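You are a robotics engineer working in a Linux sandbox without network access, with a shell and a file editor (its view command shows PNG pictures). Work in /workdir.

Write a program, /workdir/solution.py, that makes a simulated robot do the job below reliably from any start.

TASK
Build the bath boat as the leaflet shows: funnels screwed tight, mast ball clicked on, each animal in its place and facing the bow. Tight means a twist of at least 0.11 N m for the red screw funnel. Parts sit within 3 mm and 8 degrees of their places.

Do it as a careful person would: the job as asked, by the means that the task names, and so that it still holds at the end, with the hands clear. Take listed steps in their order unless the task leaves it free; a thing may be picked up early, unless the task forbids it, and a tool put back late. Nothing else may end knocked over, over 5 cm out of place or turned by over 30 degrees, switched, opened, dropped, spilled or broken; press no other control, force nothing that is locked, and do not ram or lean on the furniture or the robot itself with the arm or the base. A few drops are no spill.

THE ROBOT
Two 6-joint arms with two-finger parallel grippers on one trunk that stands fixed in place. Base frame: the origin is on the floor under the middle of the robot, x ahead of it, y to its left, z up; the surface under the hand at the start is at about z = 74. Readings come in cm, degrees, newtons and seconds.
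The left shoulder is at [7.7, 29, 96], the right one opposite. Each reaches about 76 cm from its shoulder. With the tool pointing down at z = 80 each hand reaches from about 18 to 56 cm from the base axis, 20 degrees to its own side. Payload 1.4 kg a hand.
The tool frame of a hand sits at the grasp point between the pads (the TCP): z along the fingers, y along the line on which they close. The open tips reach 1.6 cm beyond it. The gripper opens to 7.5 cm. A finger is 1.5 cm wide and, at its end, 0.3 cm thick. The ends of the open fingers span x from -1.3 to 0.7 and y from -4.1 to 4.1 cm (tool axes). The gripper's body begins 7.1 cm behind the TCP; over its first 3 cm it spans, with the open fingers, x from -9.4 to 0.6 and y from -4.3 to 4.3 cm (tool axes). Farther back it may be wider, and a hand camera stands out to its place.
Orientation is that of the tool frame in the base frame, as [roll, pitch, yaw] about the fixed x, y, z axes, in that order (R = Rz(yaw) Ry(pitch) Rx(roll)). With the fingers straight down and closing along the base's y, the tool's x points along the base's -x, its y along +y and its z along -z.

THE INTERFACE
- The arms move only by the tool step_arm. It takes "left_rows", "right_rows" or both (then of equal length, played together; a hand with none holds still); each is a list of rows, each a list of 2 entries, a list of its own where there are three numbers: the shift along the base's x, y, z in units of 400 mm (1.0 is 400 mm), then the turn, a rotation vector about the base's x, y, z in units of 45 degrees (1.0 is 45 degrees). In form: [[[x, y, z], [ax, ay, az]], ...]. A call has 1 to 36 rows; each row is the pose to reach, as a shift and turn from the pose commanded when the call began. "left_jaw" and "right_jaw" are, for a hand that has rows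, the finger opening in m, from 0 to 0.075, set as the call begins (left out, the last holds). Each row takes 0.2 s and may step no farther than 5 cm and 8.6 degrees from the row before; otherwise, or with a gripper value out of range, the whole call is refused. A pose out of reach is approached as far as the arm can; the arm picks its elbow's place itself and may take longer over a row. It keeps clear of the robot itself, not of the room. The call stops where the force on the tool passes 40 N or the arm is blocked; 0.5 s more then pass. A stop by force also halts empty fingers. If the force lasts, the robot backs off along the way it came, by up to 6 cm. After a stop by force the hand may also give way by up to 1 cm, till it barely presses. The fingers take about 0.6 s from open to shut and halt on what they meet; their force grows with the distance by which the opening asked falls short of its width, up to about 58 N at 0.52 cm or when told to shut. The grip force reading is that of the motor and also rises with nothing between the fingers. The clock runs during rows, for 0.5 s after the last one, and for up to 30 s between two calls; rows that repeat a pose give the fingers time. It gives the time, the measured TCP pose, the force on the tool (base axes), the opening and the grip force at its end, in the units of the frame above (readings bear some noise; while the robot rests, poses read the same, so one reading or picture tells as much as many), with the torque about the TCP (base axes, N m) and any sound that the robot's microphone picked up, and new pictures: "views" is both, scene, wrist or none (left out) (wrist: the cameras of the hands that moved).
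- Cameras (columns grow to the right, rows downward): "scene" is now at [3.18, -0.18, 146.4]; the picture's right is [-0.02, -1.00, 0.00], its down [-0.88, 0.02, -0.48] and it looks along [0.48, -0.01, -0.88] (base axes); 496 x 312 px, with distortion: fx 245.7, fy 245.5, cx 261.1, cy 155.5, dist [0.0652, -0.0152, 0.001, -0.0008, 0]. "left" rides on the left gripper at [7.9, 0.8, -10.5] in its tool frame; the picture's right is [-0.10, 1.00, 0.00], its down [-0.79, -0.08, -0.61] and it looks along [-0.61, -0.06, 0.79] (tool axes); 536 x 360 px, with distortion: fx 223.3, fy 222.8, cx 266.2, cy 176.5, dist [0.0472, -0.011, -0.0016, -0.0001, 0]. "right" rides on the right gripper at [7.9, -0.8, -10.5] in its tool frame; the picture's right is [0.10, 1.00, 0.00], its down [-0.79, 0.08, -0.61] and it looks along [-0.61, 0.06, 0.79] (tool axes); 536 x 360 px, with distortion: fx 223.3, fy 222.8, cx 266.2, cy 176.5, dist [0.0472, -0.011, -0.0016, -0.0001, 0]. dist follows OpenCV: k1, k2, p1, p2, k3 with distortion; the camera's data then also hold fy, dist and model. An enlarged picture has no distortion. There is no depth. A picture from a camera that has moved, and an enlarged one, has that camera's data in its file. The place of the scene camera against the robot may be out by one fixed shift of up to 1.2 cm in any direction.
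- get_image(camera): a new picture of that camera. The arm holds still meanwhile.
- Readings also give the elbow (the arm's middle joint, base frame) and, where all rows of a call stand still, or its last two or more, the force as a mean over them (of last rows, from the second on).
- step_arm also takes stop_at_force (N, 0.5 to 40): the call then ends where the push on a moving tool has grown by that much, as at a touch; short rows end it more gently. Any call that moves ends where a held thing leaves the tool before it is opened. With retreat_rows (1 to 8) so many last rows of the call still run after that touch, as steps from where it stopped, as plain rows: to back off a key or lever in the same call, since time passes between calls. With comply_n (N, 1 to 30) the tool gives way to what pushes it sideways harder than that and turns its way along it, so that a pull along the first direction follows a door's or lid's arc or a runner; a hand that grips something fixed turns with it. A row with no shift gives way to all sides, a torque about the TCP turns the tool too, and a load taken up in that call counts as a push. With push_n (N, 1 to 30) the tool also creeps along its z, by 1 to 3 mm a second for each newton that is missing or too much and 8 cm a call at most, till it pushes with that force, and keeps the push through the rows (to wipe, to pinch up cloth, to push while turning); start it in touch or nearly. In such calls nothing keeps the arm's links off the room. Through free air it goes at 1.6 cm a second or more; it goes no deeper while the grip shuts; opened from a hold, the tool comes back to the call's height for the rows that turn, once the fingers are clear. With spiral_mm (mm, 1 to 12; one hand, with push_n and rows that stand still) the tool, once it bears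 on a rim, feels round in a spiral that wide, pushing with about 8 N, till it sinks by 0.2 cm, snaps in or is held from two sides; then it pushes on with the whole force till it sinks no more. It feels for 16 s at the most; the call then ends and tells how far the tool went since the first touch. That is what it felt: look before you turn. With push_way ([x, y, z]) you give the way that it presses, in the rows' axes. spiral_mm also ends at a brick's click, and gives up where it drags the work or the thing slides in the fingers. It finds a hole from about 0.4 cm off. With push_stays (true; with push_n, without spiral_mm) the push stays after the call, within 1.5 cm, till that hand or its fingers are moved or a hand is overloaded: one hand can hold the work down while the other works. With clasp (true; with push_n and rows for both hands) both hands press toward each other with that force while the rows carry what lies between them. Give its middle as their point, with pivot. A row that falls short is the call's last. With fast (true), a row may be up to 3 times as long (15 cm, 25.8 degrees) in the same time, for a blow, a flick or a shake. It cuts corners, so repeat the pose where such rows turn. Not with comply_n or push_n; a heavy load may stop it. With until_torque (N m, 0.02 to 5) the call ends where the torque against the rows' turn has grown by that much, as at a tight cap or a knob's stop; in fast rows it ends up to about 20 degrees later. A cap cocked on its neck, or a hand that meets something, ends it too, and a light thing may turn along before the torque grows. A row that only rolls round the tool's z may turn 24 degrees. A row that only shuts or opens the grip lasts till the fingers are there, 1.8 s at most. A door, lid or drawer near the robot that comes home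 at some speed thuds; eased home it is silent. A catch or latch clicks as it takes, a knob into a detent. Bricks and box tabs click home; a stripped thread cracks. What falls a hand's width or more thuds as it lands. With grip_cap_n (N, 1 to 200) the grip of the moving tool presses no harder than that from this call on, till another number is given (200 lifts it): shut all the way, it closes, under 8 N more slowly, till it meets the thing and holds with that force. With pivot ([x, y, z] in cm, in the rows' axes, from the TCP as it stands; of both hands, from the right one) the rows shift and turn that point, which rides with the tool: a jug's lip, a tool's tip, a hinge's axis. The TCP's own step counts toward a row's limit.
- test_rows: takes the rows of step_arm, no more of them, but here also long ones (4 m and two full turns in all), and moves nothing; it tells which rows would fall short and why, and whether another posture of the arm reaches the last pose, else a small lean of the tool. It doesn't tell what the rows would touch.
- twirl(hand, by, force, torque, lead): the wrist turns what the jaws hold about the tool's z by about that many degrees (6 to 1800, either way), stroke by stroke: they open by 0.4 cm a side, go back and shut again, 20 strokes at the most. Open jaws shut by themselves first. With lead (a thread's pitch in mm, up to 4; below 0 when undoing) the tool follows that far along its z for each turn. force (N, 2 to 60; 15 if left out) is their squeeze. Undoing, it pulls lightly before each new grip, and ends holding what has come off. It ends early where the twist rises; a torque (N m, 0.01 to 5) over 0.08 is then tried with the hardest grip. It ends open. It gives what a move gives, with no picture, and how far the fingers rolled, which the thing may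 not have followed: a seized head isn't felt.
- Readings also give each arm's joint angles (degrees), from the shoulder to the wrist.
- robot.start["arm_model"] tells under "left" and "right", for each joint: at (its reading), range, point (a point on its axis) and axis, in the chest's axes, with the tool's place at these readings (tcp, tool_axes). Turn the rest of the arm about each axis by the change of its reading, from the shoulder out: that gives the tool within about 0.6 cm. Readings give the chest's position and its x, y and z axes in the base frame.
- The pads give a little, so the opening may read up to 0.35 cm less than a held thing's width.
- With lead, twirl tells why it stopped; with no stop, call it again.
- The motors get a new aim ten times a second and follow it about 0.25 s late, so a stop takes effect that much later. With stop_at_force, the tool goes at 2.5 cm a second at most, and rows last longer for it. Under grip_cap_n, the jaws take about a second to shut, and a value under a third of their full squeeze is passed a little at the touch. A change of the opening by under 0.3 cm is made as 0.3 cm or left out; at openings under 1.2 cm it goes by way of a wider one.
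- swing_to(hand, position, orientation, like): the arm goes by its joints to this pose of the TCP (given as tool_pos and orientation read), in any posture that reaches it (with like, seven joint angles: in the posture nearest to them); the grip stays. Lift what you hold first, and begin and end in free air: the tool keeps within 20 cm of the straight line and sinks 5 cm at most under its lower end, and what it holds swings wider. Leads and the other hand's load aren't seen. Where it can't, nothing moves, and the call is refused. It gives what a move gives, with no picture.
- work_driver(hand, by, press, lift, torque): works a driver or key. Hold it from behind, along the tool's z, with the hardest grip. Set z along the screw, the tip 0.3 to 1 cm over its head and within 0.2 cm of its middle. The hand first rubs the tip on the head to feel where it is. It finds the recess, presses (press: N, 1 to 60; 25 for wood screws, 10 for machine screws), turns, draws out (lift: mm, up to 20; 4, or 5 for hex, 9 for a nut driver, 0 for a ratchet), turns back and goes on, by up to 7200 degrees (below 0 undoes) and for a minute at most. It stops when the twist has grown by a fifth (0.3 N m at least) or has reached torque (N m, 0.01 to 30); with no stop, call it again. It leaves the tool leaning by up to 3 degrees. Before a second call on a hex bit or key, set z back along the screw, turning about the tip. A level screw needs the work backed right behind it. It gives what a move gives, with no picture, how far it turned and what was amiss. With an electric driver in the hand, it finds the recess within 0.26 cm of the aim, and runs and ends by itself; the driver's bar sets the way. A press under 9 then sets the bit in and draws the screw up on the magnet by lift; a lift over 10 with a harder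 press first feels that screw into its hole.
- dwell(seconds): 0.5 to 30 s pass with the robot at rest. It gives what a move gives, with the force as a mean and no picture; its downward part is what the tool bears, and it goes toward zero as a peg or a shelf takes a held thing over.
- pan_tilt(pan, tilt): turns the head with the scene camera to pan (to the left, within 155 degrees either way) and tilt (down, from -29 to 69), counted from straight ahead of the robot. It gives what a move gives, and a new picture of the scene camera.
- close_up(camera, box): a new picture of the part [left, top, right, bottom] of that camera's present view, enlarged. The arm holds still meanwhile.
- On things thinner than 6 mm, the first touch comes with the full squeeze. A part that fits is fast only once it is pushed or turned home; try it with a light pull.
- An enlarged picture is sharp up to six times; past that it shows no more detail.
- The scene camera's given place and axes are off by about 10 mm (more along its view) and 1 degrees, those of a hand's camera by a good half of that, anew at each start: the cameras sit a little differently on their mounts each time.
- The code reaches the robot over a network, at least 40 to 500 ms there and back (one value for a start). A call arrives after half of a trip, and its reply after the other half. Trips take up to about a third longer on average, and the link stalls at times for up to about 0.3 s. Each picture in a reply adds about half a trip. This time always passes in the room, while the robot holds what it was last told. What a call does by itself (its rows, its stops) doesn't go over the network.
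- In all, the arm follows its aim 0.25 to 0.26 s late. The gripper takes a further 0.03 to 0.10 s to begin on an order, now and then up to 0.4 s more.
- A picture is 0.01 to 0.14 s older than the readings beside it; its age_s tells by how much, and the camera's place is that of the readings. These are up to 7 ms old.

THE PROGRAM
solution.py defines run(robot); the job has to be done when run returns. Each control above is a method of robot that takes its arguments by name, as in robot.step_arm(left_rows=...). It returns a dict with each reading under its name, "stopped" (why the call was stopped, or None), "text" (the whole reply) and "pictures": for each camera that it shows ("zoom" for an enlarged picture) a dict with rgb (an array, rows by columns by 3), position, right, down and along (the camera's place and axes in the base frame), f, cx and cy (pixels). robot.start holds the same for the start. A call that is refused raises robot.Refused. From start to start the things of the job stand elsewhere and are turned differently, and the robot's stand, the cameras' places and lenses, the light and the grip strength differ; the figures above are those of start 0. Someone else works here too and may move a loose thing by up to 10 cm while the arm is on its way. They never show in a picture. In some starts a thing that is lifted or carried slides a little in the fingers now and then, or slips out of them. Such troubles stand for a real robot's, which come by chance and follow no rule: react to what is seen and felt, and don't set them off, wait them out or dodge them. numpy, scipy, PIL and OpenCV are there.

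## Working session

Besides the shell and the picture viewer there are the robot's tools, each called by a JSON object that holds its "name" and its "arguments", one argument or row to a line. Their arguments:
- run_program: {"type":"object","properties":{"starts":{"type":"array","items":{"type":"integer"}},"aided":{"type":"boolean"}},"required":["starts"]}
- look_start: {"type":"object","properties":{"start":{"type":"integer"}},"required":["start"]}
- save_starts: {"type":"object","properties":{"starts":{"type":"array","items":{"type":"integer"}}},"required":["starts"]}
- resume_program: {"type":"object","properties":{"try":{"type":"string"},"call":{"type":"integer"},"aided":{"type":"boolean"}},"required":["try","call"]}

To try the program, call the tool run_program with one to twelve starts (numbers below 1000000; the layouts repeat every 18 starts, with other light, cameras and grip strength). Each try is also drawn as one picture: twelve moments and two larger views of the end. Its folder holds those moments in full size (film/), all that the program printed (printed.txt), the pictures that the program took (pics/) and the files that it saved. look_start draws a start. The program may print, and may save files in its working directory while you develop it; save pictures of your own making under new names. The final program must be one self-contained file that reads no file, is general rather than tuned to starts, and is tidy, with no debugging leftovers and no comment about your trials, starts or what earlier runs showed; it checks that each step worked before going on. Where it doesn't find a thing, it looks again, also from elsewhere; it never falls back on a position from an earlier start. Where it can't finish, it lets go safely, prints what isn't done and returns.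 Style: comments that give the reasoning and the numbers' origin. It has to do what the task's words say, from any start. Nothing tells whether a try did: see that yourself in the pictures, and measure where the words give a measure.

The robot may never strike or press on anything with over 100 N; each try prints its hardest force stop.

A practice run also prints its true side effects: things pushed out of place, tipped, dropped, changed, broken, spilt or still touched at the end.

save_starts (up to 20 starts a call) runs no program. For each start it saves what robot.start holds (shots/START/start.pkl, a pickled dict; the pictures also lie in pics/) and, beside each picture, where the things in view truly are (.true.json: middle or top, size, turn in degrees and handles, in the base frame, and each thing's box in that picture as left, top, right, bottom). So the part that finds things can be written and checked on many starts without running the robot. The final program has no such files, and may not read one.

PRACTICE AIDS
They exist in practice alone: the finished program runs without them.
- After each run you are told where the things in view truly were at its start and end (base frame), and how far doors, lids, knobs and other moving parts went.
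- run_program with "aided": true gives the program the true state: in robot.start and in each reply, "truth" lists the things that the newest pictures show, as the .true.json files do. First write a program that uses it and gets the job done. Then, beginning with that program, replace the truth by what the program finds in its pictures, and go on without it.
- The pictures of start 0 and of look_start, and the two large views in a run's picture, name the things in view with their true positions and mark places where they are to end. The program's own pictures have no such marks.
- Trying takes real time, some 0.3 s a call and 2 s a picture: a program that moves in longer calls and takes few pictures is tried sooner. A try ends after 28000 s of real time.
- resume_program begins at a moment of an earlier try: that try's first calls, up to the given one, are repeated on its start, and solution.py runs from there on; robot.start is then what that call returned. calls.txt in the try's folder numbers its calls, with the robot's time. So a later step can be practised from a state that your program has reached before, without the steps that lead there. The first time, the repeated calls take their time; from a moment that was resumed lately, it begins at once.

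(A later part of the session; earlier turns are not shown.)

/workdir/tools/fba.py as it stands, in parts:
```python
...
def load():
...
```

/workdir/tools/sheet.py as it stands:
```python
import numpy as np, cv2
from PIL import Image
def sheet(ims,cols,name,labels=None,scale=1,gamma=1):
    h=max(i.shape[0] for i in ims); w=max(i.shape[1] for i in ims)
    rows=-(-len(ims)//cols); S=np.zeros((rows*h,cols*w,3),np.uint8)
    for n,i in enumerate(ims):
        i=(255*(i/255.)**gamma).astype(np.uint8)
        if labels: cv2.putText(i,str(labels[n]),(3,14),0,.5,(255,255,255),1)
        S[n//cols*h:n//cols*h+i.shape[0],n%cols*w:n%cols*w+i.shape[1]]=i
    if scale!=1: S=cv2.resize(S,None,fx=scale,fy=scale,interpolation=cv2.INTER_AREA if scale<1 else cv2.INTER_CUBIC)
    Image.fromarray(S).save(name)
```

```bash
cd /workdir; cat src/40_vision.py
```

```text
# --------------------------------------------------------------------------
# Fitting shapes to pictures
# --------------------------------------------------------------------------

def spread(shift=0.0, turn=0.0):
    """Covariance of a pose from standard deviations (cm, degrees), one or three of each."""
    sd = np.concatenate([np.broadcast_to(shift, 3), np.radians(np.broadcast_to(turn, 3))])
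    return np.diag(np.maximum(sd, 1e-5) ** 2)


class Frame:
    """A pose relative to a parent. A fit may change it if it has a covariance (in the
    parent's axes); a thing is a frame that has a shape."""

    def __init__(self, local, parent=None, doubt=None, shape=None, name=''):
        self.local, self.parent, self.doubt = local.copy(), parent, doubt
        self.shape, self.name = shape, name

    @property
    def T(self):
        return self.local if self.parent is None else self.parent.T @ self.local

    def lineage(self):
        return [self] + ([] if self.parent is None else self.parent.lineage())


def colour_features(rgb):
    """Log brightness and two chroma axes (red-green, yellow-blue) that ignore the lighting."""
    r, g, b = rgb[..., 0], rgb[..., 1], rgb[..., 2]
    grey = (r + g + b) / 3 + 8
    return np.stack([0.6 * np.log(grey), (r - g) / grey * 0.71, (r + g - 2 * b) / grey * 0.41], -1)


PAINT_FEATURES = colour_features(np.array(list(PAINTS.values()), np.float32))


def paint_match(features, paint):
    """0 to 1: how well the chroma suits the paint. Gloss and shade change the saturation
    much more than the hue, so the saturation is judged more loosely."""
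    wanted = PAINT_FEATURES[paint][..., 1:]
    strength = np.linalg.norm(wanted, axis=-1)
    way = unit(wanted)
    along = features[..., 1] * way[..., 0] + features[..., 2] * way[..., 1]
    across = features[..., 1] * way[..., 1] - features[..., 2] * way[..., 0]
    off = np.where(strength < 0.01, np.hypot(features[..., 1], features[..., 2]), across)
    loose = np.where(paint == PAINT['stripes'], 0.6, 0.07 + 0.33 * strength)
    return np.exp(-0.5 * (((along - strength) / loose) ** 2 + (off / (0.07 + 0.08 * strength)) ** 2))


class Picture:
    """An undistorted, colour-balanced picture whose camera rides on a frame."""

    def __init__(self, data, frame, balance):
        rgb = data['rgb'].astype(np.float32)
        self.f, self.centre = float(data['f']), np.array([data['cx'], data['cy']], float)
        if data.get('dist') is not None:
            ideal = np.array([[self.f, 0, data['cx']], [0, self.f, data['cy']], [0, 0, 1]])
            real = ideal.copy()
            real[1, 1] = data.get('fy', self.f)
            maps = cv2.initUndistortRectifyMap(real, np.array(data['dist'], float), None, ideal,
                                               rgb.shape[1::-1], cv2.CV_32FC1)
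            rgb = cv2.remap(rgb, *maps, cv2.INTER_CUBIC, borderMode=cv2.BORDER_REPLICATE)
        self.rgb = cv2.GaussianBlur(np.clip(rgb, 0, 255) * balance.astype(np.float32), (0, 0), 0.7)
        self.size = np.array(rgb.shape[1::-1])
        self.frame = frame

    def pixels(self, points):
        """Pixels of points given in the camera's axes."""
        return points[..., :2] / np.maximum(points[..., 2:], 0.5) * self.f + self.centre

    def project(self, points):
        return self.pixels(apply(inverse(self.frame.T), points))

    def on_plane(self, pixel, z):
        T = self.frame.T
        pixel = np.asarray(pixel, float)
        way = np.concatenate([(pixel - self.centre) / self.f, np.ones(pixel.shape[:-1] + (1,))], -1) @ T[:3, :3].T
        return T[:3, 3] + way * (z - T[2, 3]) / np.minimum(way[..., 2:], -1e-3)

    def colours(self, pixels):
        pixels = pixels.astype(np.float32)
        return cv2.remap(self.rgb, pixels[..., 0], pixels[..., 1], cv2.INTER_LINEAR,
                         borderMode=cv2.BORDER_REPLICATE)


def camera_pose(data):
    u, _, v = np.linalg.svd(np.column_stack([data['right'], data['down'], data['along']]))
    return pose(data['position'], u @ v)


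def colour_balance(rgb):
    """Channel gains that make the many nearly grey pixels (table, walls) truly grey."""
    pixels = rgb[::3, ::3].reshape(-1, 3).astype(float)
    pixels = pixels[(pixels.mean(1) > 50) & (np.ptp(pixels, axis=1) < 0.3 * pixels.mean(1))]
    return 1 / np.median(pixels / pixels.mean(1, keepdims=True), 0) if len(pixels) else np.ones(3)


def cast(picture, things, pixels):
    """All the front faces that cover these pixels: pixel index, depth, paint, thing index."""
    view = inverse(picture.frame.T)
    hits = [(np.zeros(0, int), np.zeros(0), np.zeros(0, int), np.zeros(0, int))]
    low, high = pixels.min(0), pixels.max(0)
    for number, thing in enumerate(things):
        V = apply(view @ thing.T, thing.shape.vertices)
        P = picture.pixels(V)
        if np.any(P.min(0) > high) or np.any(P.max(0) < low):
            continue
        corners, depth = P[thing.shape.triangles], V[thing.shape.triangles, 2]
        u, v = corners[:, 1] - corners[:, 0], corners[:, 2] - corners[:, 0]
        area = u[:, 0] * v[:, 1] - u[:, 1] * v[:, 0]
        a, b = corners.min(1), corners.max(1)
        front = np.flatnonzero((area < -1e-6) & (depth.min(1) > 1) & (a < high).all(1) & (b > low).all(1))
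        near = np.flatnonzero((pixels > P.min(0)).all(1) & (pixels < P.max(0)).all(1))
        x, y = pixels[near, :1], pixels[near, 1:]
        i, k = np.nonzero((x >= a[front, 0]) & (x <= b[front, 0]) & (y >= a[front, 1]) & (y <= b[front, 1]))
        i, k = near[i], front[k]
        d = pixels[i] - corners[k, 0]
        s = (d[:, 0] * v[k, 1] - d[:, 1] * v[k, 0]) / area[k]
        t = (u[k, 0] * d[:, 1] - u[k, 1] * d[:, 0]) / area[k]
        inside = (s >= 0) & (t >= 0) & (s + t <= 1)
        i, k, s, t = i[inside], k[inside], s[inside], t[inside]
        z = 1 / ((1 - s - t) / depth[k, 0] + s / depth[k, 1] + t / depth[k, 2])
        hits.append((i, z, thing.shape.face_paint[k], np.full(len(i), number)))
    return [np.concatenate(column) for column in zip(*hits)]


def nearest_paint(count, index, depth, paint):
    result = np.full(count, PAINT['table'])
    order = np.argsort(-depth)
    result[index[order]] = paint[order]
    return result


class Outline:
    """Points on the visible edges of one thing in one picture, and where they were found."""

    def __init__(self, picture, thing, scenery, most=260):
        self.picture, self.thing = picture, thing
        shape, T = thing.shape, inverse(picture.frame.T) @ thing.T
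        ends = apply(T, shape.vertices)[shape.edges]
        facing = np.einsum('efk,ek->ef', shape.normals @ T[:3, :3].T, unit(ends[:, 0]))
        front = facing < 0
        crease = shape.sharp & (facing.max(1) < -0.12)
        border = (front[:, 0] != front[:, 1]) | (shape.sharp & front.any(1) & (facing.min(1) < -0.12) & ~crease
                                                 & (np.ptp(facing, axis=1) > 1e-6))
        P = picture.pixels(ends)
        chosen = np.flatnonzero((crease | border) & (ends[:, :, 2].min(1) > 1)
                                & (P.max(1) > 0).all(1) & (P.min(1) < picture.size).all(1))
        spans = np.linalg.norm(P[chosen, 1] - P[chosen, 0], axis=1)
        total = np.concatenate([[0], np.cumsum(spans)])
        stations = np.arange(1.5, total[-1], max(3.0, total[-1] / (8 * most)))
        k = np.searchsorted(total, stations) - 1
        edge, share = chosen[k], (stations - total[k]) / spans[k]
        points = ends[edge, 0] + share[:, None] * (ends[edge, 1] - ends[edge, 0])
        pixels = picture.pixels(points)
        keep = np.flatnonzero((pixels > 4).all(1) & (pixels < picture.size - 5).all(1))
        keep = keep[np.linspace(0, len(keep) - 1, min(len(keep), 2 * most)).astype(int)]
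        edge, share, points, pixels = edge[keep], share[keep], points[keep], pixels[keep]
        way = unit(P[edge, 1] - P[edge, 0])
        # The normal points from the better-seen face (inside) to what lies beyond the edge.
        first = facing[edge, 0] <= facing[edge, 1]
        normal = np.column_stack([-way[:, 1], way[:, 0]]) * np.where(first, 1, -1)[:, None]
        inside = shape.paints[edge, np.where(first, 0, 1)]
        outside = shape.paints[edge, np.where(first, 1, 0)]
        n = len(edge)
        hidden = np.zeros(n, bool)
        if n:
            probes = np.vstack([pixels + 0.3 * normal, pixels + 2.5 * normal, pixels - 2.5 * normal])
            i, z, paint, owner = cast(picture, scenery, probes)
            own = owner == scenery.index(thing)
            margin = np.where(own, 0.06, 0.1) + np.where(i < n, 1.5, 9) * z / picture.f
            hidden[i[(z < points[i % n, 2] - margin) & ((i < n) | ~own)] % n] = True
            beyond = (i >= n) & (i < 2 * n)
            outside = np.where(crease[edge], outside, nearest_paint(n, i[beyond] - n, z[beyond], paint[beyond]))
        keep = ~hidden & (inside != PAINT['any'])
        self.edge, self.share, self.normal = edge[keep], share[keep], normal[keep]
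        self.inside, self.outside = inside[keep], outside[keep]
        self.points = apply(inverse(T), points[keep])
        self.faint = self.inside == self.outside
        self.found, self.weight = pixels[keep], np.zeros(keep.sum())

    def search(self, reach):
        """Look along each normal for the step that best suits the paints on its two sides."""
        if not len(self.points):
            return
        pixels = self.picture.project(apply(self.thing.T, self.points))
        t = np.arange(-reach - 3, reach + 4, dtype=float)
        line = pixels[:, None] + t[None, :, None] * self.normal[:, None]
        beside = self.normal[:, None, ::-1] * (1, -1)
        rgb = sum(self.picture.colours(line + k * beside) for k in (-1, 0, 1)) / 3
        features = colour_features(rgb)
        step = features[:, 2:-4] - features[:, 4:-2]
        size = np.linalg.norm(step, axis=2)
        expected = (PAINT_FEATURES[self.inside] - PAINT_FEATURES[self.outside]) * (0.5, 1, 1)
        agreement = np.einsum('ntk,nk->nt', step, unit(expected))
        striped = (self.inside == PAINT['stripes']) | (self.outside == PAINT['stripes'])
        agreement[striped] = np.maximum(agreement[striped], 0.5 * size[striped])
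        score = np.where(self.faint[:, None], size, np.maximum(agreement, 0) + 0.15 * size)
        score = score / (score + np.where(self.faint, 0.04, 0.1)[:, None])
        score *= 0.08 + paint_match(features[:, :-6], self.inside[:, None])
        score *= 0.35 + 0.65 * paint_match(features[:, 6:], self.outside[:, None])
        score *= np.exp(-0.5 * (t[3:-3] / (1.2 * reach)) ** 2)
        # The edge itself is at the nearest peak of the plain gradient: chroma would bias it.
        gradient = np.linalg.norm(rgb[:, 2:] - rgb[:, :-2], axis=2)
        rows = np.arange(len(pixels))
        best = score.argmax(1)
        quality = score[rows, best]
        k = best + 1 + np.stack([gradient[rows, best + j] for j in (1, 2, 3)]).argmax(0)
        a, b, c = gradient[rows, k - 1], gradient[rows, k], gradient[rows, k + 1]
        offset = t[k + 1] + np.clip(0.5 * (a - c) / np.minimum(a - 2 * b + c, -1e-6), -0.6, 0.6)
        self.found = pixels + offset[:, None] * self.normal
        self.weight = np.clip((quality - 0.12) / 0.35, 0, 1) * ((b >= a) & (b >= c))
        self.weight *= np.where(self.faint, 0.5 if reach <= 5 else 0.1, 1.0)

    def residuals(self):
        """Pixels from each point to its edge, the points, and how a shift of them tells on it."""
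        world = apply(self.thing.T, self.points)
        C = self.picture.frame.T
        X = apply(inverse(C), world)
        r = np.sum((self.found - self.picture.pixels(X)) * self.normal, 1)
        slope = np.column_stack([self.normal, -np.sum(self.normal * X[:, :2], 1) / X[:, 2]])
        return r, world, slope * (self.picture.f / X[:, 2:]) @ C[:3, :3].T

    def tolerance(self):
        """Pixels by which a true edge may be off: noise, and 0.15 mm of error in the shape."""
        distance = length(self.thing.T[:3, 3] - self.picture.frame.T[:3, 3])
        return math.hypot(0.45, 0.015 * self.picture.f / distance)


class Fit:
    """Moves all doubtful frames till the things' edges lie on those of the pictures."""

    def __init__(self, pictures, things, others=(), reaches=(12, 6, 3), most=260):
        scenery = list(things) + [other for other in others if other not in things]
        frames = [f for item in list(things) + [p.frame for p in pictures] for f in item.lineage()]
        self.free = [f for f in dict.fromkeys(frames) if f.doubt is not None]
        self.prior = [f.local.copy() for f in self.free]
        for reach in reaches:
            self.outlines = [Outline(p, thing, scenery, most) for p in pictures for thing in things]
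            self.outlines = [outline for outline in self.outlines if len(outline.points) > 3]
            for repeat in range(2):
                for outline in self.outlines:
                    outline.search(int(reach))
                for scale in (1.0, 0.5, 0.3)[repeat:]:
                    self._step(reach * scale)

    def equations(self, outline, width):
        r, world, slope = outline.residuals()
        sigma = outline.tolerance()
        weight = outline.weight / (1 + (r / max(width * 0.6, 1.3 * sigma)) ** 2) ** 2
        # Errors along an outline are shared, so it counts as 40 independent points at most.
        weight *= min(1.0, 40 / len(r)) / sigma ** 2
        J = np.zeros((len(r), 6 * len(self.free)))
        of_thing, of_camera = outline.thing.lineage(), outline.picture.frame.lineage()
        for n, frame in enumerate(self.free):
            sign = (frame in of_thing) - (frame in of_camera)
            if sign:
                axes = np.eye(3) if frame.parent is None else frame.parent.T[:3, :3]
                J[:, 6 * n:6 * n + 3] = sign * slope @ axes
                J[:, 6 * n + 3:6 * n + 6] = sign * np.cross(world - frame.T[:3, 3], slope) @ axes
        return J, r, weight

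    def prior_equations(self):
        H, g = np.zeros((6 * len(self.free),) * 2), np.zeros(6 * len(self.free))
        for n, (frame, prior) in enumerate(zip(self.free, self.prior)):
            block = slice(6 * n, 6 * n + 6)
            H[block, block] = np.linalg.inv(frame.doubt)
            g[block] = H[block, block] @ difference(prior, frame.local)
        return H, g

    def _step(self, width):
        H, g = self.prior_equations()
        for outline in self.outlines:
            J, r, weight = self.equations(outline, width)
            H += J.T @ (J * weight[:, None])
            g += J.T @ (r * weight)
        self.information = H
        for frame, d in zip(self.free, np.linalg.solve(H, g).reshape(-1, 6)):
            frame.local = nudged(frame.local, d)

    def doubt(self, frame):
        n = 6 * self.free.index(frame)
        return np.linalg.inv(self.information)[n:n + 6, n:n + 6]

    def support(self, thing):
        """The share of the thing's clear edges that were found in place, and their number."""
        good = count = 0.0
        for outline in self.outlines:
            if outline.thing is thing:
                worth = np.where(outline.faint, 0.15, 1.0)
                close = np.abs(outline.residuals()[0]) < 2.5 * outline.tolerance()
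                good += np.sum(worth * (close & (outline.weight > 0.2)))
                count += worth.sum()
        return good / max(count, 8.0), count


def seek(picture, thing, others, radius, yaws=(0,), grain=0.12):
    """Coarse search: slides the thing's outline over the picture, within radius (cm) of where
    it is thought to be and turned by each of the yaws. Gives (score, pose), the best first."""
    start = thing.local.copy()
    middle = thing.shape.vertices.mean(0)
    distance = length(apply(thing.T, middle) - picture.frame.T[:3, 3])
    step = max(1.0, grain * picture.f / distance)
    small = cv2.resize(picture.rgb, None, fx=1 / step, fy=1 / step, interpolation=cv2.INTER_AREA)
    n = int(radius * picture.f / distance / step) + 1
    features = np.pad(colour_features(small), ((n + 3, n + 3), (n + 3, n + 3), (0, 0)), mode='edge')
    matches, results = {}, []
    scenery = [thing] + [other for other in others if other is not thing]
    penalty = 1 - 0.1 * np.add.outer(*[np.linspace(-1, 1, 2 * n + 1, dtype=np.float32) ** 2] * 2)
    for yaw in yaws:
        thing.local = start @ upright(0, 0, 0, yaw)
        outline = Outline(picture, thing, scenery, 45)
        clear = np.flatnonzero(~outline.faint)
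        if len(clear) < 8:
            continue
        total = np.zeros((2 * n + 1, 2 * n + 1), np.float32)
        for k in clear:
            inside, outside = outline.inside[k], outline.outside[k]
            if (inside, outside) not in matches:
                way = unit((PAINT_FEATURES[inside] - PAINT_FEATURES[outside]) * (0.5, 1, 1))
                matches[inside, outside] = (paint_match(features, inside).astype(np.float32),
                                            (features @ way).astype(np.float32))
            match, contrast = matches[inside, outside]
            a, b = [np.s_[y:y + 2 * n + 1, x:x + 2 * n + 1] for x, y in
                    (np.rint((outline.found[k] + 0.5) / step + 2.5 + s * outline.normal[k]).astype(int)
                     for s in (-1.2, 1.2))]
            rise = np.maximum(contrast[a] - contrast[b], 0)
            total += match[a] * rise / (rise + 0.1)
        total *= penalty / len(clear)
        y, x = np.unravel_index(total.argmax(), total.shape)
        here = apply(thing.T, middle)
        there = picture.on_plane(picture.project(here) + step * np.array([x - n, y - n]), here[2])
        results.append((float(total[y, x]), shifted(thing.T, there - here)))
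    thing.local = start
    return sorted(results, key=lambda result: -result[0])
```

```bash
cd /workdir; cat src/45_arm.py; cat tools/build.py tools/lib.py
```

```text
# --------------------------------------------------------------------------
# One arm: where its hand truly is, and how to move it against its friction
# --------------------------------------------------------------------------

class Trouble(Exception):
    """A move didn't go as planned; the step it belongs to looks again and starts over."""


class Arm:
    # A sliding joint trails its command by this much (measured in slow back-and-forth moves).
    BAND = np.radians([0.3, 0.58, 0.4, 0.48, 0.53, 0.45])
    # The joints' stiffness in N m per rad, from how far they give under a push.
    STIFFNESS = np.array([80.0, 80, 80, 10, 10, 10])
    USUAL_GRAVITY = np.array([0, 8, 5.5, 0.2, 0, 0])

    def __init__(self, robot, side):
        start = robot.start
        self.robot, self.side, self.sign = robot, side, 1 if side == 'left' else -1
        self.linkage = Linkage(start['arm_model'][side], np.array(start['chest position']))
        self.errors = np.zeros(8)     # six joint offsets, and the sag of shoulder and elbow per N m
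        self.drift = np.zeros(6)      # what the last look added to the hand's pose, good nearby
        self.drift_at = np.zeros(3)
        self.bias = np.zeros(6)       # added to commands: shift in base axes, turn in tool axes
        self.hand = Frame(np.eye(4), shape=hand_shape())
        self.fingers = [Frame(np.eye(4), self.hand, shape=finger_shape(s)) for s in (1, -1)]
        self.forearm = Frame(np.eye(4), shape=Shape().prism(circle(4.5, n=8), -3, 28, 'any'))
        self.held = None
        self.take_readings(start)
        self.aim, self.target = self.linkage.forward(self.q), self.q.copy()
        self.nominal_mount = inverse(self.aim) @ camera_pose(start['pictures'][side])
        self.camera = Frame(self.nominal_mount, self.hand)

    # ---- the hand's true pose ----

    def error_terms(self, q):
        """How each of the calibrated errors tells on the six joints."""
        load = self.linkage.gravity(q) - self.USUAL_GRAVITY
        return np.column_stack([np.eye(6), np.diag(load)[:, 1:3]])

    def modelled(self, q):
        return self.linkage.forward(q + self.error_terms(q) @ self.errors)

    def posture(self, T):
        """Joint readings at which the hand truly is at T."""
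        near = length(T[:3, 3] - self.drift_at) < 14
        q = self.linkage.backward(nudged(T, -self.drift) if near else T)
        return q - self.error_terms(q) @ self.errors

    def postures(self, poses):
        """The same for many poses, without the small terms."""
        return self.linkage.backward(poses) - self.errors[:6]

    def take_readings(self, reply):
        roll, pitch, yaw = reply[self.side + '_orientation']
        self.q = self.linkage.backward(
            pose(reply[self.side + '_tool_pos'], about('z', yaw) @ about('y', pitch) @ about('x', roll)))
        self.opening = reply[self.side + '_grip_width']
        self.update_frames()

    def update_frames(self):
        T = self.modelled(self.q)
        if length(T[:3, 3] - self.drift_at) > 14:
            self.drift = np.zeros(6)
        self.hand.local = nudged(T, self.drift)
        for finger, side in zip(self.fingers, (1, -1)):
            finger.local = pose((0, side * self.opening / 2, 0))
        _, elbow, wrist, _ = self.linkage.joints(self.q)
        self.forearm.local = pose(elbow, turns(2, self.q[0]) @ turns(1, self.q[1] + self.q[2]))

    def keep_drift(self):
        """Remember where a fit has put the hand."""
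        self.drift = difference(self.hand.local, self.modelled(self.q))
        self.drift_at = self.hand.local[:3, 3].copy()

    # ---- motion ----

    def send(self, commands, **options):
        """Play joint commands, one a row."""
        poses = [self.aim]
        for T in self.linkage.forward(np.array(commands)):
            T = pose(T[:3, 3] + self.bias[:3], T[:3, :3] @ rotation(self.bias[3:]))
            last, d = poses[-1], difference(T, poses[-1])
            n = int(max(length(d[:3]) / 4.8, math.degrees(length(d[3:])) / 8.3)) + 1   # a row's limits
            poses += [between(last, T, (k + 1) / n) for k in range(n)]
        poses = poses[1:]
        while poses:
            moves = [difference(T, self.aim) for T in poses[:36]]
            moves = list(itertools.takewhile(lambda d: length(d[3:]) < 2.8, moves))
            rows = [[list(d[:3] / 40), list(np.degrees(d[3:]) / 45)] for d in moves]
            reply = self.robot.step_arm(**{self.side + '_rows': rows}, **options)
            self.aim, poses = poses[len(rows) - 1], poses[len(rows):]
            self.take_readings(reply)
            if reply['stopped'] or any('out of reach' in key for key in reply):
                self.resume_from_readings()
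                raise Trouble(f"the {self.side} arm stopped short ({reply['stopped'] or 'out of reach'})")
        self.command = np.array(commands[-1])
        return reply

    def resume_from_readings(self):
        """After a stop the robot's own aim is about where the arm stands."""
        self.aim, self.bias = self.linkage.forward(self.q), np.zeros(6)
        self.target, self.command = self.q.copy(), self.q.copy()

    def follow(self, postures, **options):
        """Go through postures, each joint led by its friction band while it has to move."""
        postures = np.array(postures)
        steps = np.diff(np.vstack([self.target, postures]), axis=0)
        moving = np.abs(steps).sum(0) > math.radians(0.2)
        reply = self.send(postures + np.sign(steps) * moving * self.BAND, **options)
        self.target = postures[-1]
        return reply

    def travel(self, corners, pace=3.0, **options):
        """Go by the joints through these postures, easing in and out, at pace cm a row at most."""
        corners = np.array([self.target] + list(corners))
        places = self.linkage.forward(corners)[:, :3, 3]
        spans = np.maximum(np.linalg.norm(np.diff(places, axis=0), axis=1) / pace,
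                           np.degrees(np.abs(np.diff(corners, axis=0))).max(1) / (2 * pace)) + 1e-6
        marks = np.concatenate([[0], np.cumsum(spans)])
        t = np.arange(1, int(marks[-1]) + 5)
        speed = np.minimum(1, np.minimum(t, t[::-1]) / 4)
        at = np.cumsum(speed) / speed.sum() * marks[-1]
        self.follow(np.column_stack([np.interp(at, marks, column) for column in corners.T]), **options)

    def slide(self, T, pace=0.6, **options):
        """A straight line to the true pose T, at pace cm a row."""
        A, B = self.linkage.forward(self.target), self.linkage.forward(self.posture(T))
        d = difference(B, A)
        n = int(max(length(d[:3]), math.degrees(length(d[3:])) / 4) / pace) + 2
        self.follow([self.linkage.backward(between(A, B, (k + 1) / n)) for k in range(n)], **options)

    def stroke(self, T, rise=1.2, free=True, tip=None):
        """Arrive exactly. From rest the joints break loose by half a degree at a time, but a
        short brisk stroke in which every joint slides ends within about 0.4 mm each time. So
        the hand backs up by rise and comes down again, while azimuth and wrist move against
        each other so that the tip keeps to its line. In free air the miss is learnt."""
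        q = self.posture(T)
        back = self.posture(raised(T, rise)) - q
        if self.linkage.margin(q + back) < -4 or np.abs(back).max() > 0.2:
            back = np.radians([0, -1, 0.7, 0.7, 0, 0])   # near full stretch: lift from the shoulder
        back[1:4] += np.sign(back[1:4]) * np.maximum(0, np.radians([0.3, 0.4, 0.6]) - np.abs(back[1:4]))
        sideways = turns(2, q[0])[:, 1] @ self.linkage.jacobian(q, tip)[:3]
        back[0], back[5] = math.radians(0.45), math.radians(1)
        back[4] = np.clip(-(sideways[0] * back[0] + sideways[5] * back[5]) / sideways[4], -0.03, 0.03)
        lead = np.sign(back) * self.BAND
        top = q + back
        self.send([(self.target + top) / 2 + lead, top + lead, top + lead]
                  + [q + back * share - lead for share in (2 / 3, 1 / 3, 0)])
        self.target = q
        miss = difference(self.linkage.forward(q), self.linkage.forward(self.q))
        if free:
            gain = np.where(np.abs(miss) > [0.15] * 3 + [0.01] * 3, 0.9, 0.5)
            miss = np.clip(miss * gain, -1.5, 1.5)
            self.bias += np.concatenate([miss[:3], miss[3:] @ self.hand.T[:3, :3]])
        return length(miss[:3])

    def set_jaws(self, opening, rows=4, **options):
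        """Open or shut (cm) without moving; the joints' commands go to the middle of their bands."""
        options[self.side + '_jaw'] = float(np.clip(opening, 0, 7.5)) / 100
        return self.send([self.target] * rows, **options)
import sys,glob
# usage: build.py [extra dev files...]; only= prefix list
parts=sorted(glob.glob('/workdir/src/[0-9][0-9]_*.py'))
args=sys.argv[1:]
if args and args[0].startswith('upto'): parts=[p for p in parts if int(p.split('/')[-1][:2])<=int(args[0][4:])]; args=args[1:]
open('/workdir/solution.py','w').write('\n\n\n'.join(open(p).read().strip('\n') for p in parts+args)+'\n')
import sys,pickle,json,time,glob,os
os.environ.setdefault('OPENBLAS_NUM_THREADS','1')
sys.path.insert(0,'/workdir/tools')
from sheet import sheet
for f in sorted(glob.glob('/workdir/src/[0-9][0-9]_*.py')): exec(compile(open(f).read(),f,'exec'))
np.set_printoptions(precision=2,suppress=True,linewidth=170)
def read(r,s):
    a,b,c=r[s+'_orientation']; return pose(r[s+'_tool_pos'],about('z',c)@about('y',b)@about('x',a))
def truth(n):
    th={}
    for c in ['scene','left','right']:
        for t in json.load(open(f'/workdir/shots/{n}/pics/000_{c}.true.json'))['things']: th[(t['name'],tuple(t['centre']))]=t
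    return list(th.values())
NAMES={'blue boat hull':'hull','steel ballast bar':'ballast','red paddle wheel':'wheel','cream boat deck':'deck','white boat cabin':'cabin','green cabin roof':'roof','brown boat mast':'mast','striped lifebuoy':'buoy','yellow pennant':'pennant','red screw funnel':'funnel','red mast ball':'ball'}
OFFS={'hull':-2.25,'pennant':-1.4,'fox head':.5,'giraffe head':.4,'lion head':.15}
def true_pose(t):
    n=NAMES.get(t['name'],t['name']); return n,upright(t['centre'][0],t['centre'][1],74,t['yaw'])@pose((-OFFS.get(n,0),0,0))
def draw(pic,outlines,zoom=1,gamma=.7):
    im=(255*(np.clip(pic.rgb,0,255)/255)**gamma).astype(np.uint8)
    if zoom!=1: im=cv2.resize(im,None,fx=zoom,fy=zoom,interpolation=cv2.INTER_CUBIC)
    for o in outlines:
        if o.picture is not pic: continue
        px=pic.project(apply(o.thing.T,o.points)); r=o.residuals()[0]; ok=(abs(r)<2.5*o.tolerance())&(o.weight>.2)
        for (u,v),k in zip((px+.5)*zoom,ok):
            u,v=int(u),int(v); im[max(v-(zoom>1),0):v+1,max(u-(zoom>1),0):u+1]=(0,255,0) if k else (255,0,255)
    return im
```

```bash
cd /workdir; cat src/x_cal.py src/x_pos.py; cat tools/t7.py tools/t8.py tools/fba.py tools/sheet.py; ls start0/pics shots/0 shots/0/pics
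```

```text
import sys,pickle
np.set_printoptions(precision=2,suppress=True,linewidth=170)
def reading(r,s):
    a,b,c=r[s+'_orientation']; return pose(r[s+'_tool_pos'],about('z',c)@about('y',b)@about('x',a))
BAND=np.radians([.25,.8,.65,.4,.4,.4])
class A:
    def __init__(s,robot,side):
        s.robot=robot; s.side=side; s.L=Linkage(robot.start['arm_model'][side],np.array([0,0,96.]))
        s.aim=reading(robot.start,side); s.q=s.L.backward(s.aim); s.c=s.q.copy(); s.log=[]
    def send(s,cs,tag,**kw):
        Ts=s.L.forward(np.array(cs))
        for k in range(0,len(Ts),36):
            rows=[[list(d[:3]/40),list(np.degrees(d[3:])/45)] for d in (difference(T,s.aim) for T in Ts[k:k+36])]
            r=s.robot.step_arm(**{s.side+'_rows':rows},**kw); s.aim=Ts[k:k+36][-1]
        if r['stopped'] or any('reach' in k for k in r): print('STOP',tag,r['text'][:600])
        q0=s.q; s.q=s.L.backward(reading(r,s.side)); s.c=np.array(cs[-1]); s.r=r
        s.log.append((tag,np.array(cs),q0,s.q.copy(),r[s.side+'_force'],r[s.side+'_wrist_torque'],r['t']))
    def glide(s,c,tag,step=3,ease=True):
        d=difference(s.L.forward(c),s.L.forward(s.c)); n=int(max(length(d[:3])/step,np.degrees(abs(c-s.c).max())/4,np.degrees(length(d[3:]))/4)*1.3)+4
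        t=np.arange(1,n+1)/n; t=.5-.5*np.cos(np.pi*t)
        s.send(s.c+t[:,None]*(c-s.c),tag)
BAND=np.radians([.3,.58,.4,.48,.53,.45])
import os,json
def run(robot):
    sys.stdout=open('log.txt','w'); n=int(os.getcwd().split('start')[-1]); rng=np.random.default_rng(n); th={}
    for c in ['scene','left','right']:
        for t in json.load(open(f'/workdir/shots/{n}/pics/000_{c}.true.json'))['things']: th[t['name']]=t
    arms={k:A(robot,k) for k in('left','right')}; sg={'left':1,'right':-1}; shots=[]
    def shot(cam,tag,box=None):
        r=robot.get_image(camera=cam) if box is None else robot.close_up(camera=cam,box=[float(b) for b in box])
        p=dict(r['pictures']['zoom' if box is not None else cam]); p.update(cam=cam,tag=tag,r={a:b for a,b in last[0].items() if a not in('pictures','truth')}); shots.append(p)
    last=[None]
    def park(k): arms[k].glide(arms[k].L.backward(hand_pose((22,46*sg[k],98),45*sg[k],15)),'park'); last[0]=arms[k].r
    def stroke(a,T,**kw):
        q=a.L.backward(T); d=a.L.backward(raised(T,1.2))-q; d[[0,4,5]]=np.radians([.5,-1.2,1.]); s=np.sign(d)
        a.glide(q+d,'go'); a.send([q+d+s*BAND]*2+[q+d*(1-(j+1)/3)-s*BAND for j in range(3)],'s',**kw); last[0]=a.r
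    def jaw(a,w): a.send([a.c]*5,'j',**{a.side+'_jaw':w/100}); last[0]=a.r
    park('left');park('right')
    for pan,tilt in[(0,52),(28,52),(-28,52)]:
        robot.pan_tilt(pan=pan,tilt=tilt); shot('scene','scene')
        if pan==0:
            for x in range(4):
                for y in range(2): shot('scene','tile',[x*110,60+y*90,x*110+165,60+y*90+104])
    for k,a in arms.items():
        stroke(a,hand_pose((30,8*sg[k],93),-40*sg[k],5))
        for w in(7.5,5,3,1.5,0,7.5):
            jaw(a,w); shot(k,'own'); shot(k,'own',[119,120,417,320])
        c=0
        for i in range(3000):
            T=hand_pose((rng.uniform(22,62),rng.uniform(-18,25)*sg[k],rng.uniform(89,99)),rng.uniform(-150,70)*sg[k],rng.uniform(-25,35))@pose(R=about('x',rng.uniform(-20,20)))
            q=a.L.backward(T); C=T@pose((7.9,0,-10.5),about('y',-37.5)); ok=0
            for nm in('blue boat hull','cream boat deck'):
                X=apply(inverse(C),np.array(th[nm]['centre'])*(1,1,0)+(0,0,76)); ok+= 2<np.degrees(np.arctan2(-X[0],X[2]))*-1<26 and abs(X[1]/X[2])<.4 and X[2]<38
            if a.L.margin(q)>5 and q[2]>.45 and ok and C[2,3]>93 and np.hypot(T[0,3]-6,T[1,3]-30*sg[k])>24 and not(T[0,3]>52 and T[1,3]>8):
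                U=a.L.forward(a.q); stroke(a,T); shot(k,'cal'); c+=1
                if c==14: break
        park(k)
    if n==2:
        l,r=arms['left'],arms['right']
        stroke(l,hand_pose((38,6,96),-45,0))
        for yaw in(0,-45,-90,-135):
            stroke(l,hand_pose((36,6,96),yaw,0)); stroke(r,hand_pose((31,-9,94),78,76))
            for w in(7.5,0): jaw(l,w); last[0]=dict(last[0]); shot('right','grip')
    pickle.dump(([],shots,dict(robot.start)),open('data.pkl','wb'))
import sys,pickle
np.set_printoptions(precision=2,suppress=True,linewidth=170)
def reading(r,s):
    a,b,c=r[s+'_orientation']; return pose(r[s+'_tool_pos'],about('z',c)@about('y',b)@about('x',a))
BAND=np.radians([.25,.8,.65,.4,.4,.4])
class A:
    def __init__(s,robot,side):
        s.robot=robot; s.side=side; s.L=Linkage(robot.start['arm_model'][side],np.array([0,0,96.]))
        s.aim=reading(robot.start,side); s.q=s.L.backward(s.aim); s.c=s.q.copy(); s.log=[]
    def send(s,cs,tag,**kw):
        Ts=s.L.forward(np.array(cs))
        for k in range(0,len(Ts),36):
            rows=[[list(d[:3]/40),list(np.degrees(d[3:])/45)] for d in (difference(T,s.aim) for T in Ts[k:k+36])]
            r=s.robot.step_arm(**{s.side+'_rows':rows},**kw); s.aim=Ts[k:k+36][-1]
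        if r['stopped'] or any('reach' in k for k in r): print('STOP',tag,r['text'][:600])
        q0=s.q; s.q=s.L.backward(reading(r,s.side)); s.c=np.array(cs[-1]); s.r=r
        s.log.append((tag,np.array(cs),q0,s.q.copy(),r[s.side+'_force'],r[s.side+'_wrist_torque'],r['t']))
    def glide(s,c,tag,step=3,ease=True):
        d=difference(s.L.forward(c),s.L.forward(s.c)); n=int(max(length(d[:3])/step,np.degrees(abs(c-s.c).max())/4,np.degrees(length(d[3:]))/4)*1.3)+4
        t=np.arange(1,n+1)/n; t=.5-.5*np.cos(np.pi*t)
        s.send(s.c+t[:,None]*(c-s.c),tag)
BAND=np.radians([.3,.58,.4,.48,.53,.45])
def run(robot):
    sys.stdout=open('log.txt','w'); rng=np.random.default_rng(1)
    arms={k:A(robot,k) for k in('left','right')}; sg={'left':1,'right':-1}
    for k,a in arms.items(): a.glide(a.L.backward(hand_pose((28,42*sg[k],96),20*sg[k],10)),'park')
    for k,a in arms.items():
        for p,yaw,tilt in[((34,5*sg[k],90),-90,0),((44,-3*sg[k],92),-30*sg[k],10),((27,0,83),-40*sg[k],0)]:
            T=hand_pose(p,yaw if k=='left' else abs(yaw),tilt); a.glide(a.L.backward(raised(T,10 if p[2]<90 else 2)),'go'); a.glide(a.L.backward(T),'go')
            for name,rise,n,side in[('a',1.2,1,1),('b',1.2,3,1),('c',1.2,6,1),('d',.6,1,.5),('e',2.4,4,1.5)]:
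                E=[]
                for i in range(6):
                    G=shifted(T,rng.uniform(-1,1,3)*(.2,.2,.4)); q=a.L.backward(G); d=a.L.backward(raised(G,rise))-q
                    d[[0,4,5]]=np.radians([.5,-1.2,1.])*side; s=np.sign(d)
                    rows=[q+d*.5+s*BAND]+[q+d+s*BAND]*2+[q+d*(1-(j+1)/n)-s*BAND for j in range(n)]
                    a.send(rows,name); E.append(np.r_[difference(a.L.forward(a.q),G)[:3]*10,np.degrees(a.q-q)])
                E=np.array(E); print(k,p,name,'mm',E[:,:3].mean(0),'sd',E[:,:3].std(0,ddof=1),E[:,3:].std(0,ddof=1))
            a.glide(a.L.backward(raised(T,10 if p[2]<90 else 2)),'go')
        a.glide(a.L.backward(hand_pose((28,42*sg[k],96),20*sg[k],10)),'park')
exec(open('tools/t6.py').read().split('for run in')[0])
def grav(T,A,P):
    # crude masses: upper arm, fore arm, wrist, hand
    pts=[(P[1]+P[2])/2,(P[2]+P[3])/2,P[3],P[4],apply(T,[-4.4,0,-12])]; m=[1.3,.9,.45,.4,.9]; first=[1,2,3,4,5]
    tau=np.zeros(6)
    for p,mm,f in zip(pts,m,first):
        for j in range(f+1): tau[j]+=A[j]@np.cross((p-P[j])/100,[0,0,-9.81*mm])
    return tau
for run in ['006_start2','006_start14','005_start0']:
    log,shots,st=pickle.load(open(f'runs/{run}/data.pkl','rb'))
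    for side in('left','right'):
        ch=Chain(st['arm_model'][side],np.array([0,0,96.]))
        V=[c for c in cams if c['run']==run and c['cam']==side and ('deck' in c['use'] or 'hull' in c['use'])]
        if len(V)<5: continue
        def res(x,sag):
            R=[]
            for c in V:
                q=np.radians(np.array(c['r'][side+'_joint angles'])[ch.k]); T,A,P=ch.fk(q)
                H=read(c['r'],side); M=inverse(H)@c['C']
                dq=x[:6]+(x[12:18]*grav(T,A,P) if sag else 0)
                T2=ch.fk(q+np.radians(dq))[0]@inverse(T)@H@M@nudged(np.eye(4),np.r_[x[6:9],np.radians(x[9:12])])
                d=difference(c['T'],T2); 
                at=apply(c['T'],[0,0,25]); e=at-apply(T2,[0,0,25])
                R.append(np.r_[e,np.degrees(d[3:])])
            return np.array(R)
        for sag in(0,1):
            f=lambda x:np.r_[(res(x,sag)/[.05,.05,.1,.2,.2,.2]).ravel(),x[:6]/2,x[6:9]/.4,x[9:12]/.5,x[12:]/.5]
            s=least_squares(f,np.zeros(18),loss='soft_l1'); R=res(s.x,sag)
            print(run,side,len(V),sag,s.x,'med',np.median(abs(R),0))
        if run=='006_start2': print(R)
from lib import *
K=all_kinds(); print({k:(len(v.grips)*len(v.turns),len(v.points),len(v.shape.triangles)) for k,v in K.items()})
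st=pickle.load(open('shots/0/start.pkl','rb'))
for n in(0,5):
  D=pickle.load(open(f'runs/007_start{n}/data.pkl','rb'))
  for k in D:
    L=Linkage(st['arm_model'][k],np.array([0,0,96.])); log,G=D[k]; X=[];Y=[]
    for i in range(1,len(log)):
        if log[i][0]=='edge' and log[i-1][0]=='edge':
            f=lambda l:(l[1][-1]-l[3], L.jacobian(l[3]).T@np.r_[np.array(l[4])/100,l[5]])
            a,b=f(log[i]),f(log[i-1]); X.append(a[0]-b[0]); Y.append(a[1]-b[1])
    X,Y=np.array(X),np.array(Y); kp=-(X*Y).sum(0)/(X*X).sum(0); print(n,k,kp,np.degrees((X+Y/kp).std(0)))
log,shots,st=pickle.load(open('runs/009_start2/data.pkl','rb'))
s=[s for s in shots if s['tag']=='cal'][0]; print({k:v for k,v in s.items() if k not in('rgb','r')}); print([ (s['rgb'].shape,s['f'],s['cx'],s['cy']) for s in shots[1:3]])
from lib import *
ZS=[-7,-4.5,-3,-1.8,-.6,1.45]
F0={}
for i,z in enumerate(ZS):
    F0[f'xb{i}']=np.interp(z,[-7,-4.5,-3,0,1.4,1.6],[-7,-5,-3.7,-1.3,-.35,-.25]); F0[f't{i}']=np.interp(z,[-7,-6,-.8,1.4,1.6],[2.3,2.1,.5,.28,.15])
F0.update(xf0=1.,xf1=.55,in0=.3,in1=0.,inb=0.,inz=0.,dz=-.3,kz=0.)
def finger(p,s):
    rings=[]
    for i,z in enumerate(ZS):
        xf=np.interp(z,[-7,1.45],[p['xf0'],p['xf1']]); y0=np.interp(z,[-7,-.6,1.45],[p['in0'],p['inz'],p['in1']]); t=p[f't{i}']; xb=p[f'xb{i}'] if z<1 else xf-.85
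        r=np.array([(xf,y0),(xf,t),(xb,y0+.15),(xb,y0+p['inb']*(1.45-z)/8)]); rings.append(level((r*(1,s))[::s],z+p['dz']*(z>1)+p['kz']*(z==-.6)))
    r=(r-r.mean(0))*(.9,.4)+r.mean(0)*(1,.8); rings.append(level((r*(1,s))[::s],1.6+p['dz']))
    sh=Shape().loft(rings,['any']+['black']*(len(ZS)-1)); sh.sharp[:]=False; return sh
BODY=Shape().prism(rectangle(9,8.6,-3.5),-11,-7,'any')
def load():
    V=[]; M={}
    for run in['009_start2','009_start3','009_start8','009_start13','006_start2']:
        log,shots,st=pickle.load(open(f'runs/{run}/data.pkl','rb'))
        for s in shots:
            if s['tag']=='own':
                k=s['cam']
                if s['r'][k+'_grip_width']<.5: continue
                key=(run[4:],k); H=read(s['r'],k)
                if key not in M: M[key]=Frame(inverse(H)@camera_pose(s),doubt=spread(.45,.1)); M[key].prior=M[key].local.copy()
                w=s['r'][k+'_grip_width']
                V.append(dict(pic=Picture(s,M[key],colour_balance(st['pictures'][k]['rgb'])),free=M[key],th=[Frame(pose((0,sg*w/2,0)),name=sg) for sg in(1,-1)],w=w,body=Frame(np.eye(4),shape=BODY)))
    return V,M
P=dict(F0)
if os.path.exists('F.json'): P.update(json.load(open('F.json')))
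V,M=load()
def setshape():
    S={s:finger(P,s) for s in(1,-1)}
    for v in V:
        for t in v['th']: t.shape=S[t.name]
    return S
S=setshape()
def fit(m,reaches):
    # every picture has its own finger frames
    Fs=Fit.__new__(Fit); Fs.free=[m]; Fs.prior=[m.prior]
    for reach in reaches:
        Fs.outlines=[Outline(v['pic'],t,v['th']+[v['body']]) for v in V if v['free'] is m and (reach<10 or v['pic'].f<300) for t in v['th']]
        for rep in range(3):
            for o in Fs.outlines: o.search(reach)
            for sc in(1,.5): Fs._step(reach*sc)
for m in M.values():
    d=m.doubt; m.doubt=spread(.45,.01); fit(m,(24,20,14,10,8,6)); m.doubt=d
keys=list(P); frames=list(M.values()); n0=6*len(frames); N=n0+len(keys)
for reach in [14]*10+[8]*6+[6,6,6,5,5,4,4,3,3,3]:
    S=setshape(); D={s:[(finger({**P,k:P[k]+1e-3},s).vertices-S[s].vertices)/1e-3 for k in keys] for s in S}
    H=np.zeros((N,N)); g=np.zeros(N)
    for i,f in enumerate(frames): b=slice(6*i,6*i+6); H[b,b]=np.linalg.inv(f.doubt); g[b]=H[b,b]@difference(f.prior,f.local)
    for j,k in enumerate(keys): H[n0+j,n0+j]=1/.4**2; g[n0+j]=(F0[k]-P[k])/.4**2
    Fs=Fit.__new__(Fit)
    for v in V:
        v['out']=[]; Fs.free=[v['free']]; i=frames.index(v['free'])
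        for t in v['th']:
            o=Outline(v['pic'],t,v['th']+[v['body']],300); o.search(reach); v['out'].append(o)
            J,r,w=Fs.equations(o,reach*.5); slope=o.residuals()[2]; e=t.shape.edges[o.edge]; sh=o.share[:,None]
            J=np.column_stack([J]+[np.sum((d[e[:,0]]*(1-sh)+d[e[:,1]]*sh)*slope,1) for d in D[t.name]]); cols=list(range(6*i,6*i+6))+list(range(n0,N))
            H[np.ix_(cols,cols)]+=J.T@(J*w[:,None]); g[cols]+=J.T@(r*w)
    d=np.linalg.solve(H,g); d*=min(1.2,.15/abs(d[n0:]).max())
    for i,f in enumerate(frames): f.local=nudged(f.local,d[6*i:6*i+6])
    for j,k in enumerate(keys): P[k]+=d[n0+j]
json.dump(P,open('F.json','w'))
print(' '.join(f'{k}={P[k]:.2f}' for k in keys))
for k,m in M.items(): d=difference(m.local,m.prior); print(k,d[:3],np.degrees(d[3:]))
Z=[v for v in V if v['pic'].f>300]
sheet([draw(v['pic'],v['out'],1,.5) for v in (Z[0],Z[2],Z[3],Z[13],Z[21],Z[32])],3,'pics/a.png')
import numpy as np, cv2
from PIL import Image
def sheet(ims,cols,name,labels=None,scale=1,gamma=1):
    h=max(i.shape[0] for i in ims); w=max(i.shape[1] for i in ims)
    rows=-(-len(ims)//cols); S=np.zeros((rows*h,cols*w,3),np.uint8)
    for n,i in enumerate(ims):
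        i=(255*(i/255.)**gamma).astype(np.uint8)
        if labels: cv2.putText(i,str(labels[n]),(3,14),0,.5,(255,255,255),1)
        S[n//cols*h:n//cols*h+i.shape[0],n%cols*w:n%cols*w+i.shape[1]]=i
    if scale!=1: S=cv2.resize(S,None,fx=scale,fy=scale,interpolation=cv2.INTER_AREA if scale<1 else cv2.INTER_CUBIC)
    Image.fromarray(S).save(name)
shots/0:
pics
start.pkl

shots/0/pics:
000_left.json
000_left.png
000_left.true.json
000_right.json
000_right.png
000_right.true.json
000_scene.json
000_scene.png
000_scene.true.json

start0/pics:
000_left.json
000_left.png
000_right.json
000_right.png
000_scene.json
000_scene.png
```

View /workdir/start0/pics/000_scene.png

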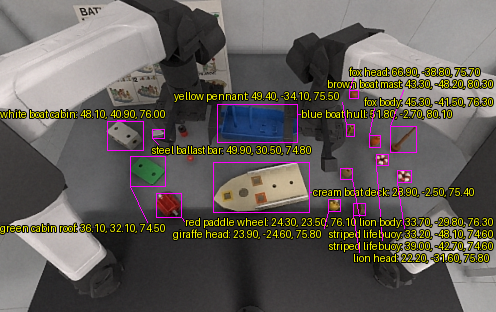

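```bash
cd /workdir; cat > tools/t9.py <<'E'
from lib import *
log,shots,st=pickle.load(open('runs/009_start3/data.pkl','rb'))
print([(s['tag'],s['cam']) for s in shots][:30])
sc=[s for s in shots if s['tag']=='scene']; cal=[s for s in shots if s['tag']=='cal']
sheet([sc[0]['rgb'],cal[0]['rgb'],cal[3]['rgb'],cal[16]['rgb']],2,'pics/a.png',gamma=.8)
print(st.keys()); print(st['arm_model']['left']); print(st['text'][:1500])
E
cd /workdir; PYTHONPATH=tools python tools/t9.py
```

```text
Traceback (most recent call last):
  File "/workdir/tools/t9.py", line 1, in <module>
    from lib import *
  File "/workdir/tools/lib.py", line 4, in <module>
    from sheet import sheet
  File "/workdir/tools/sheet.py", line 1, in <module>
    import numpy as np, cv2
ModuleNotFoundError: No module named 'cv2'
```

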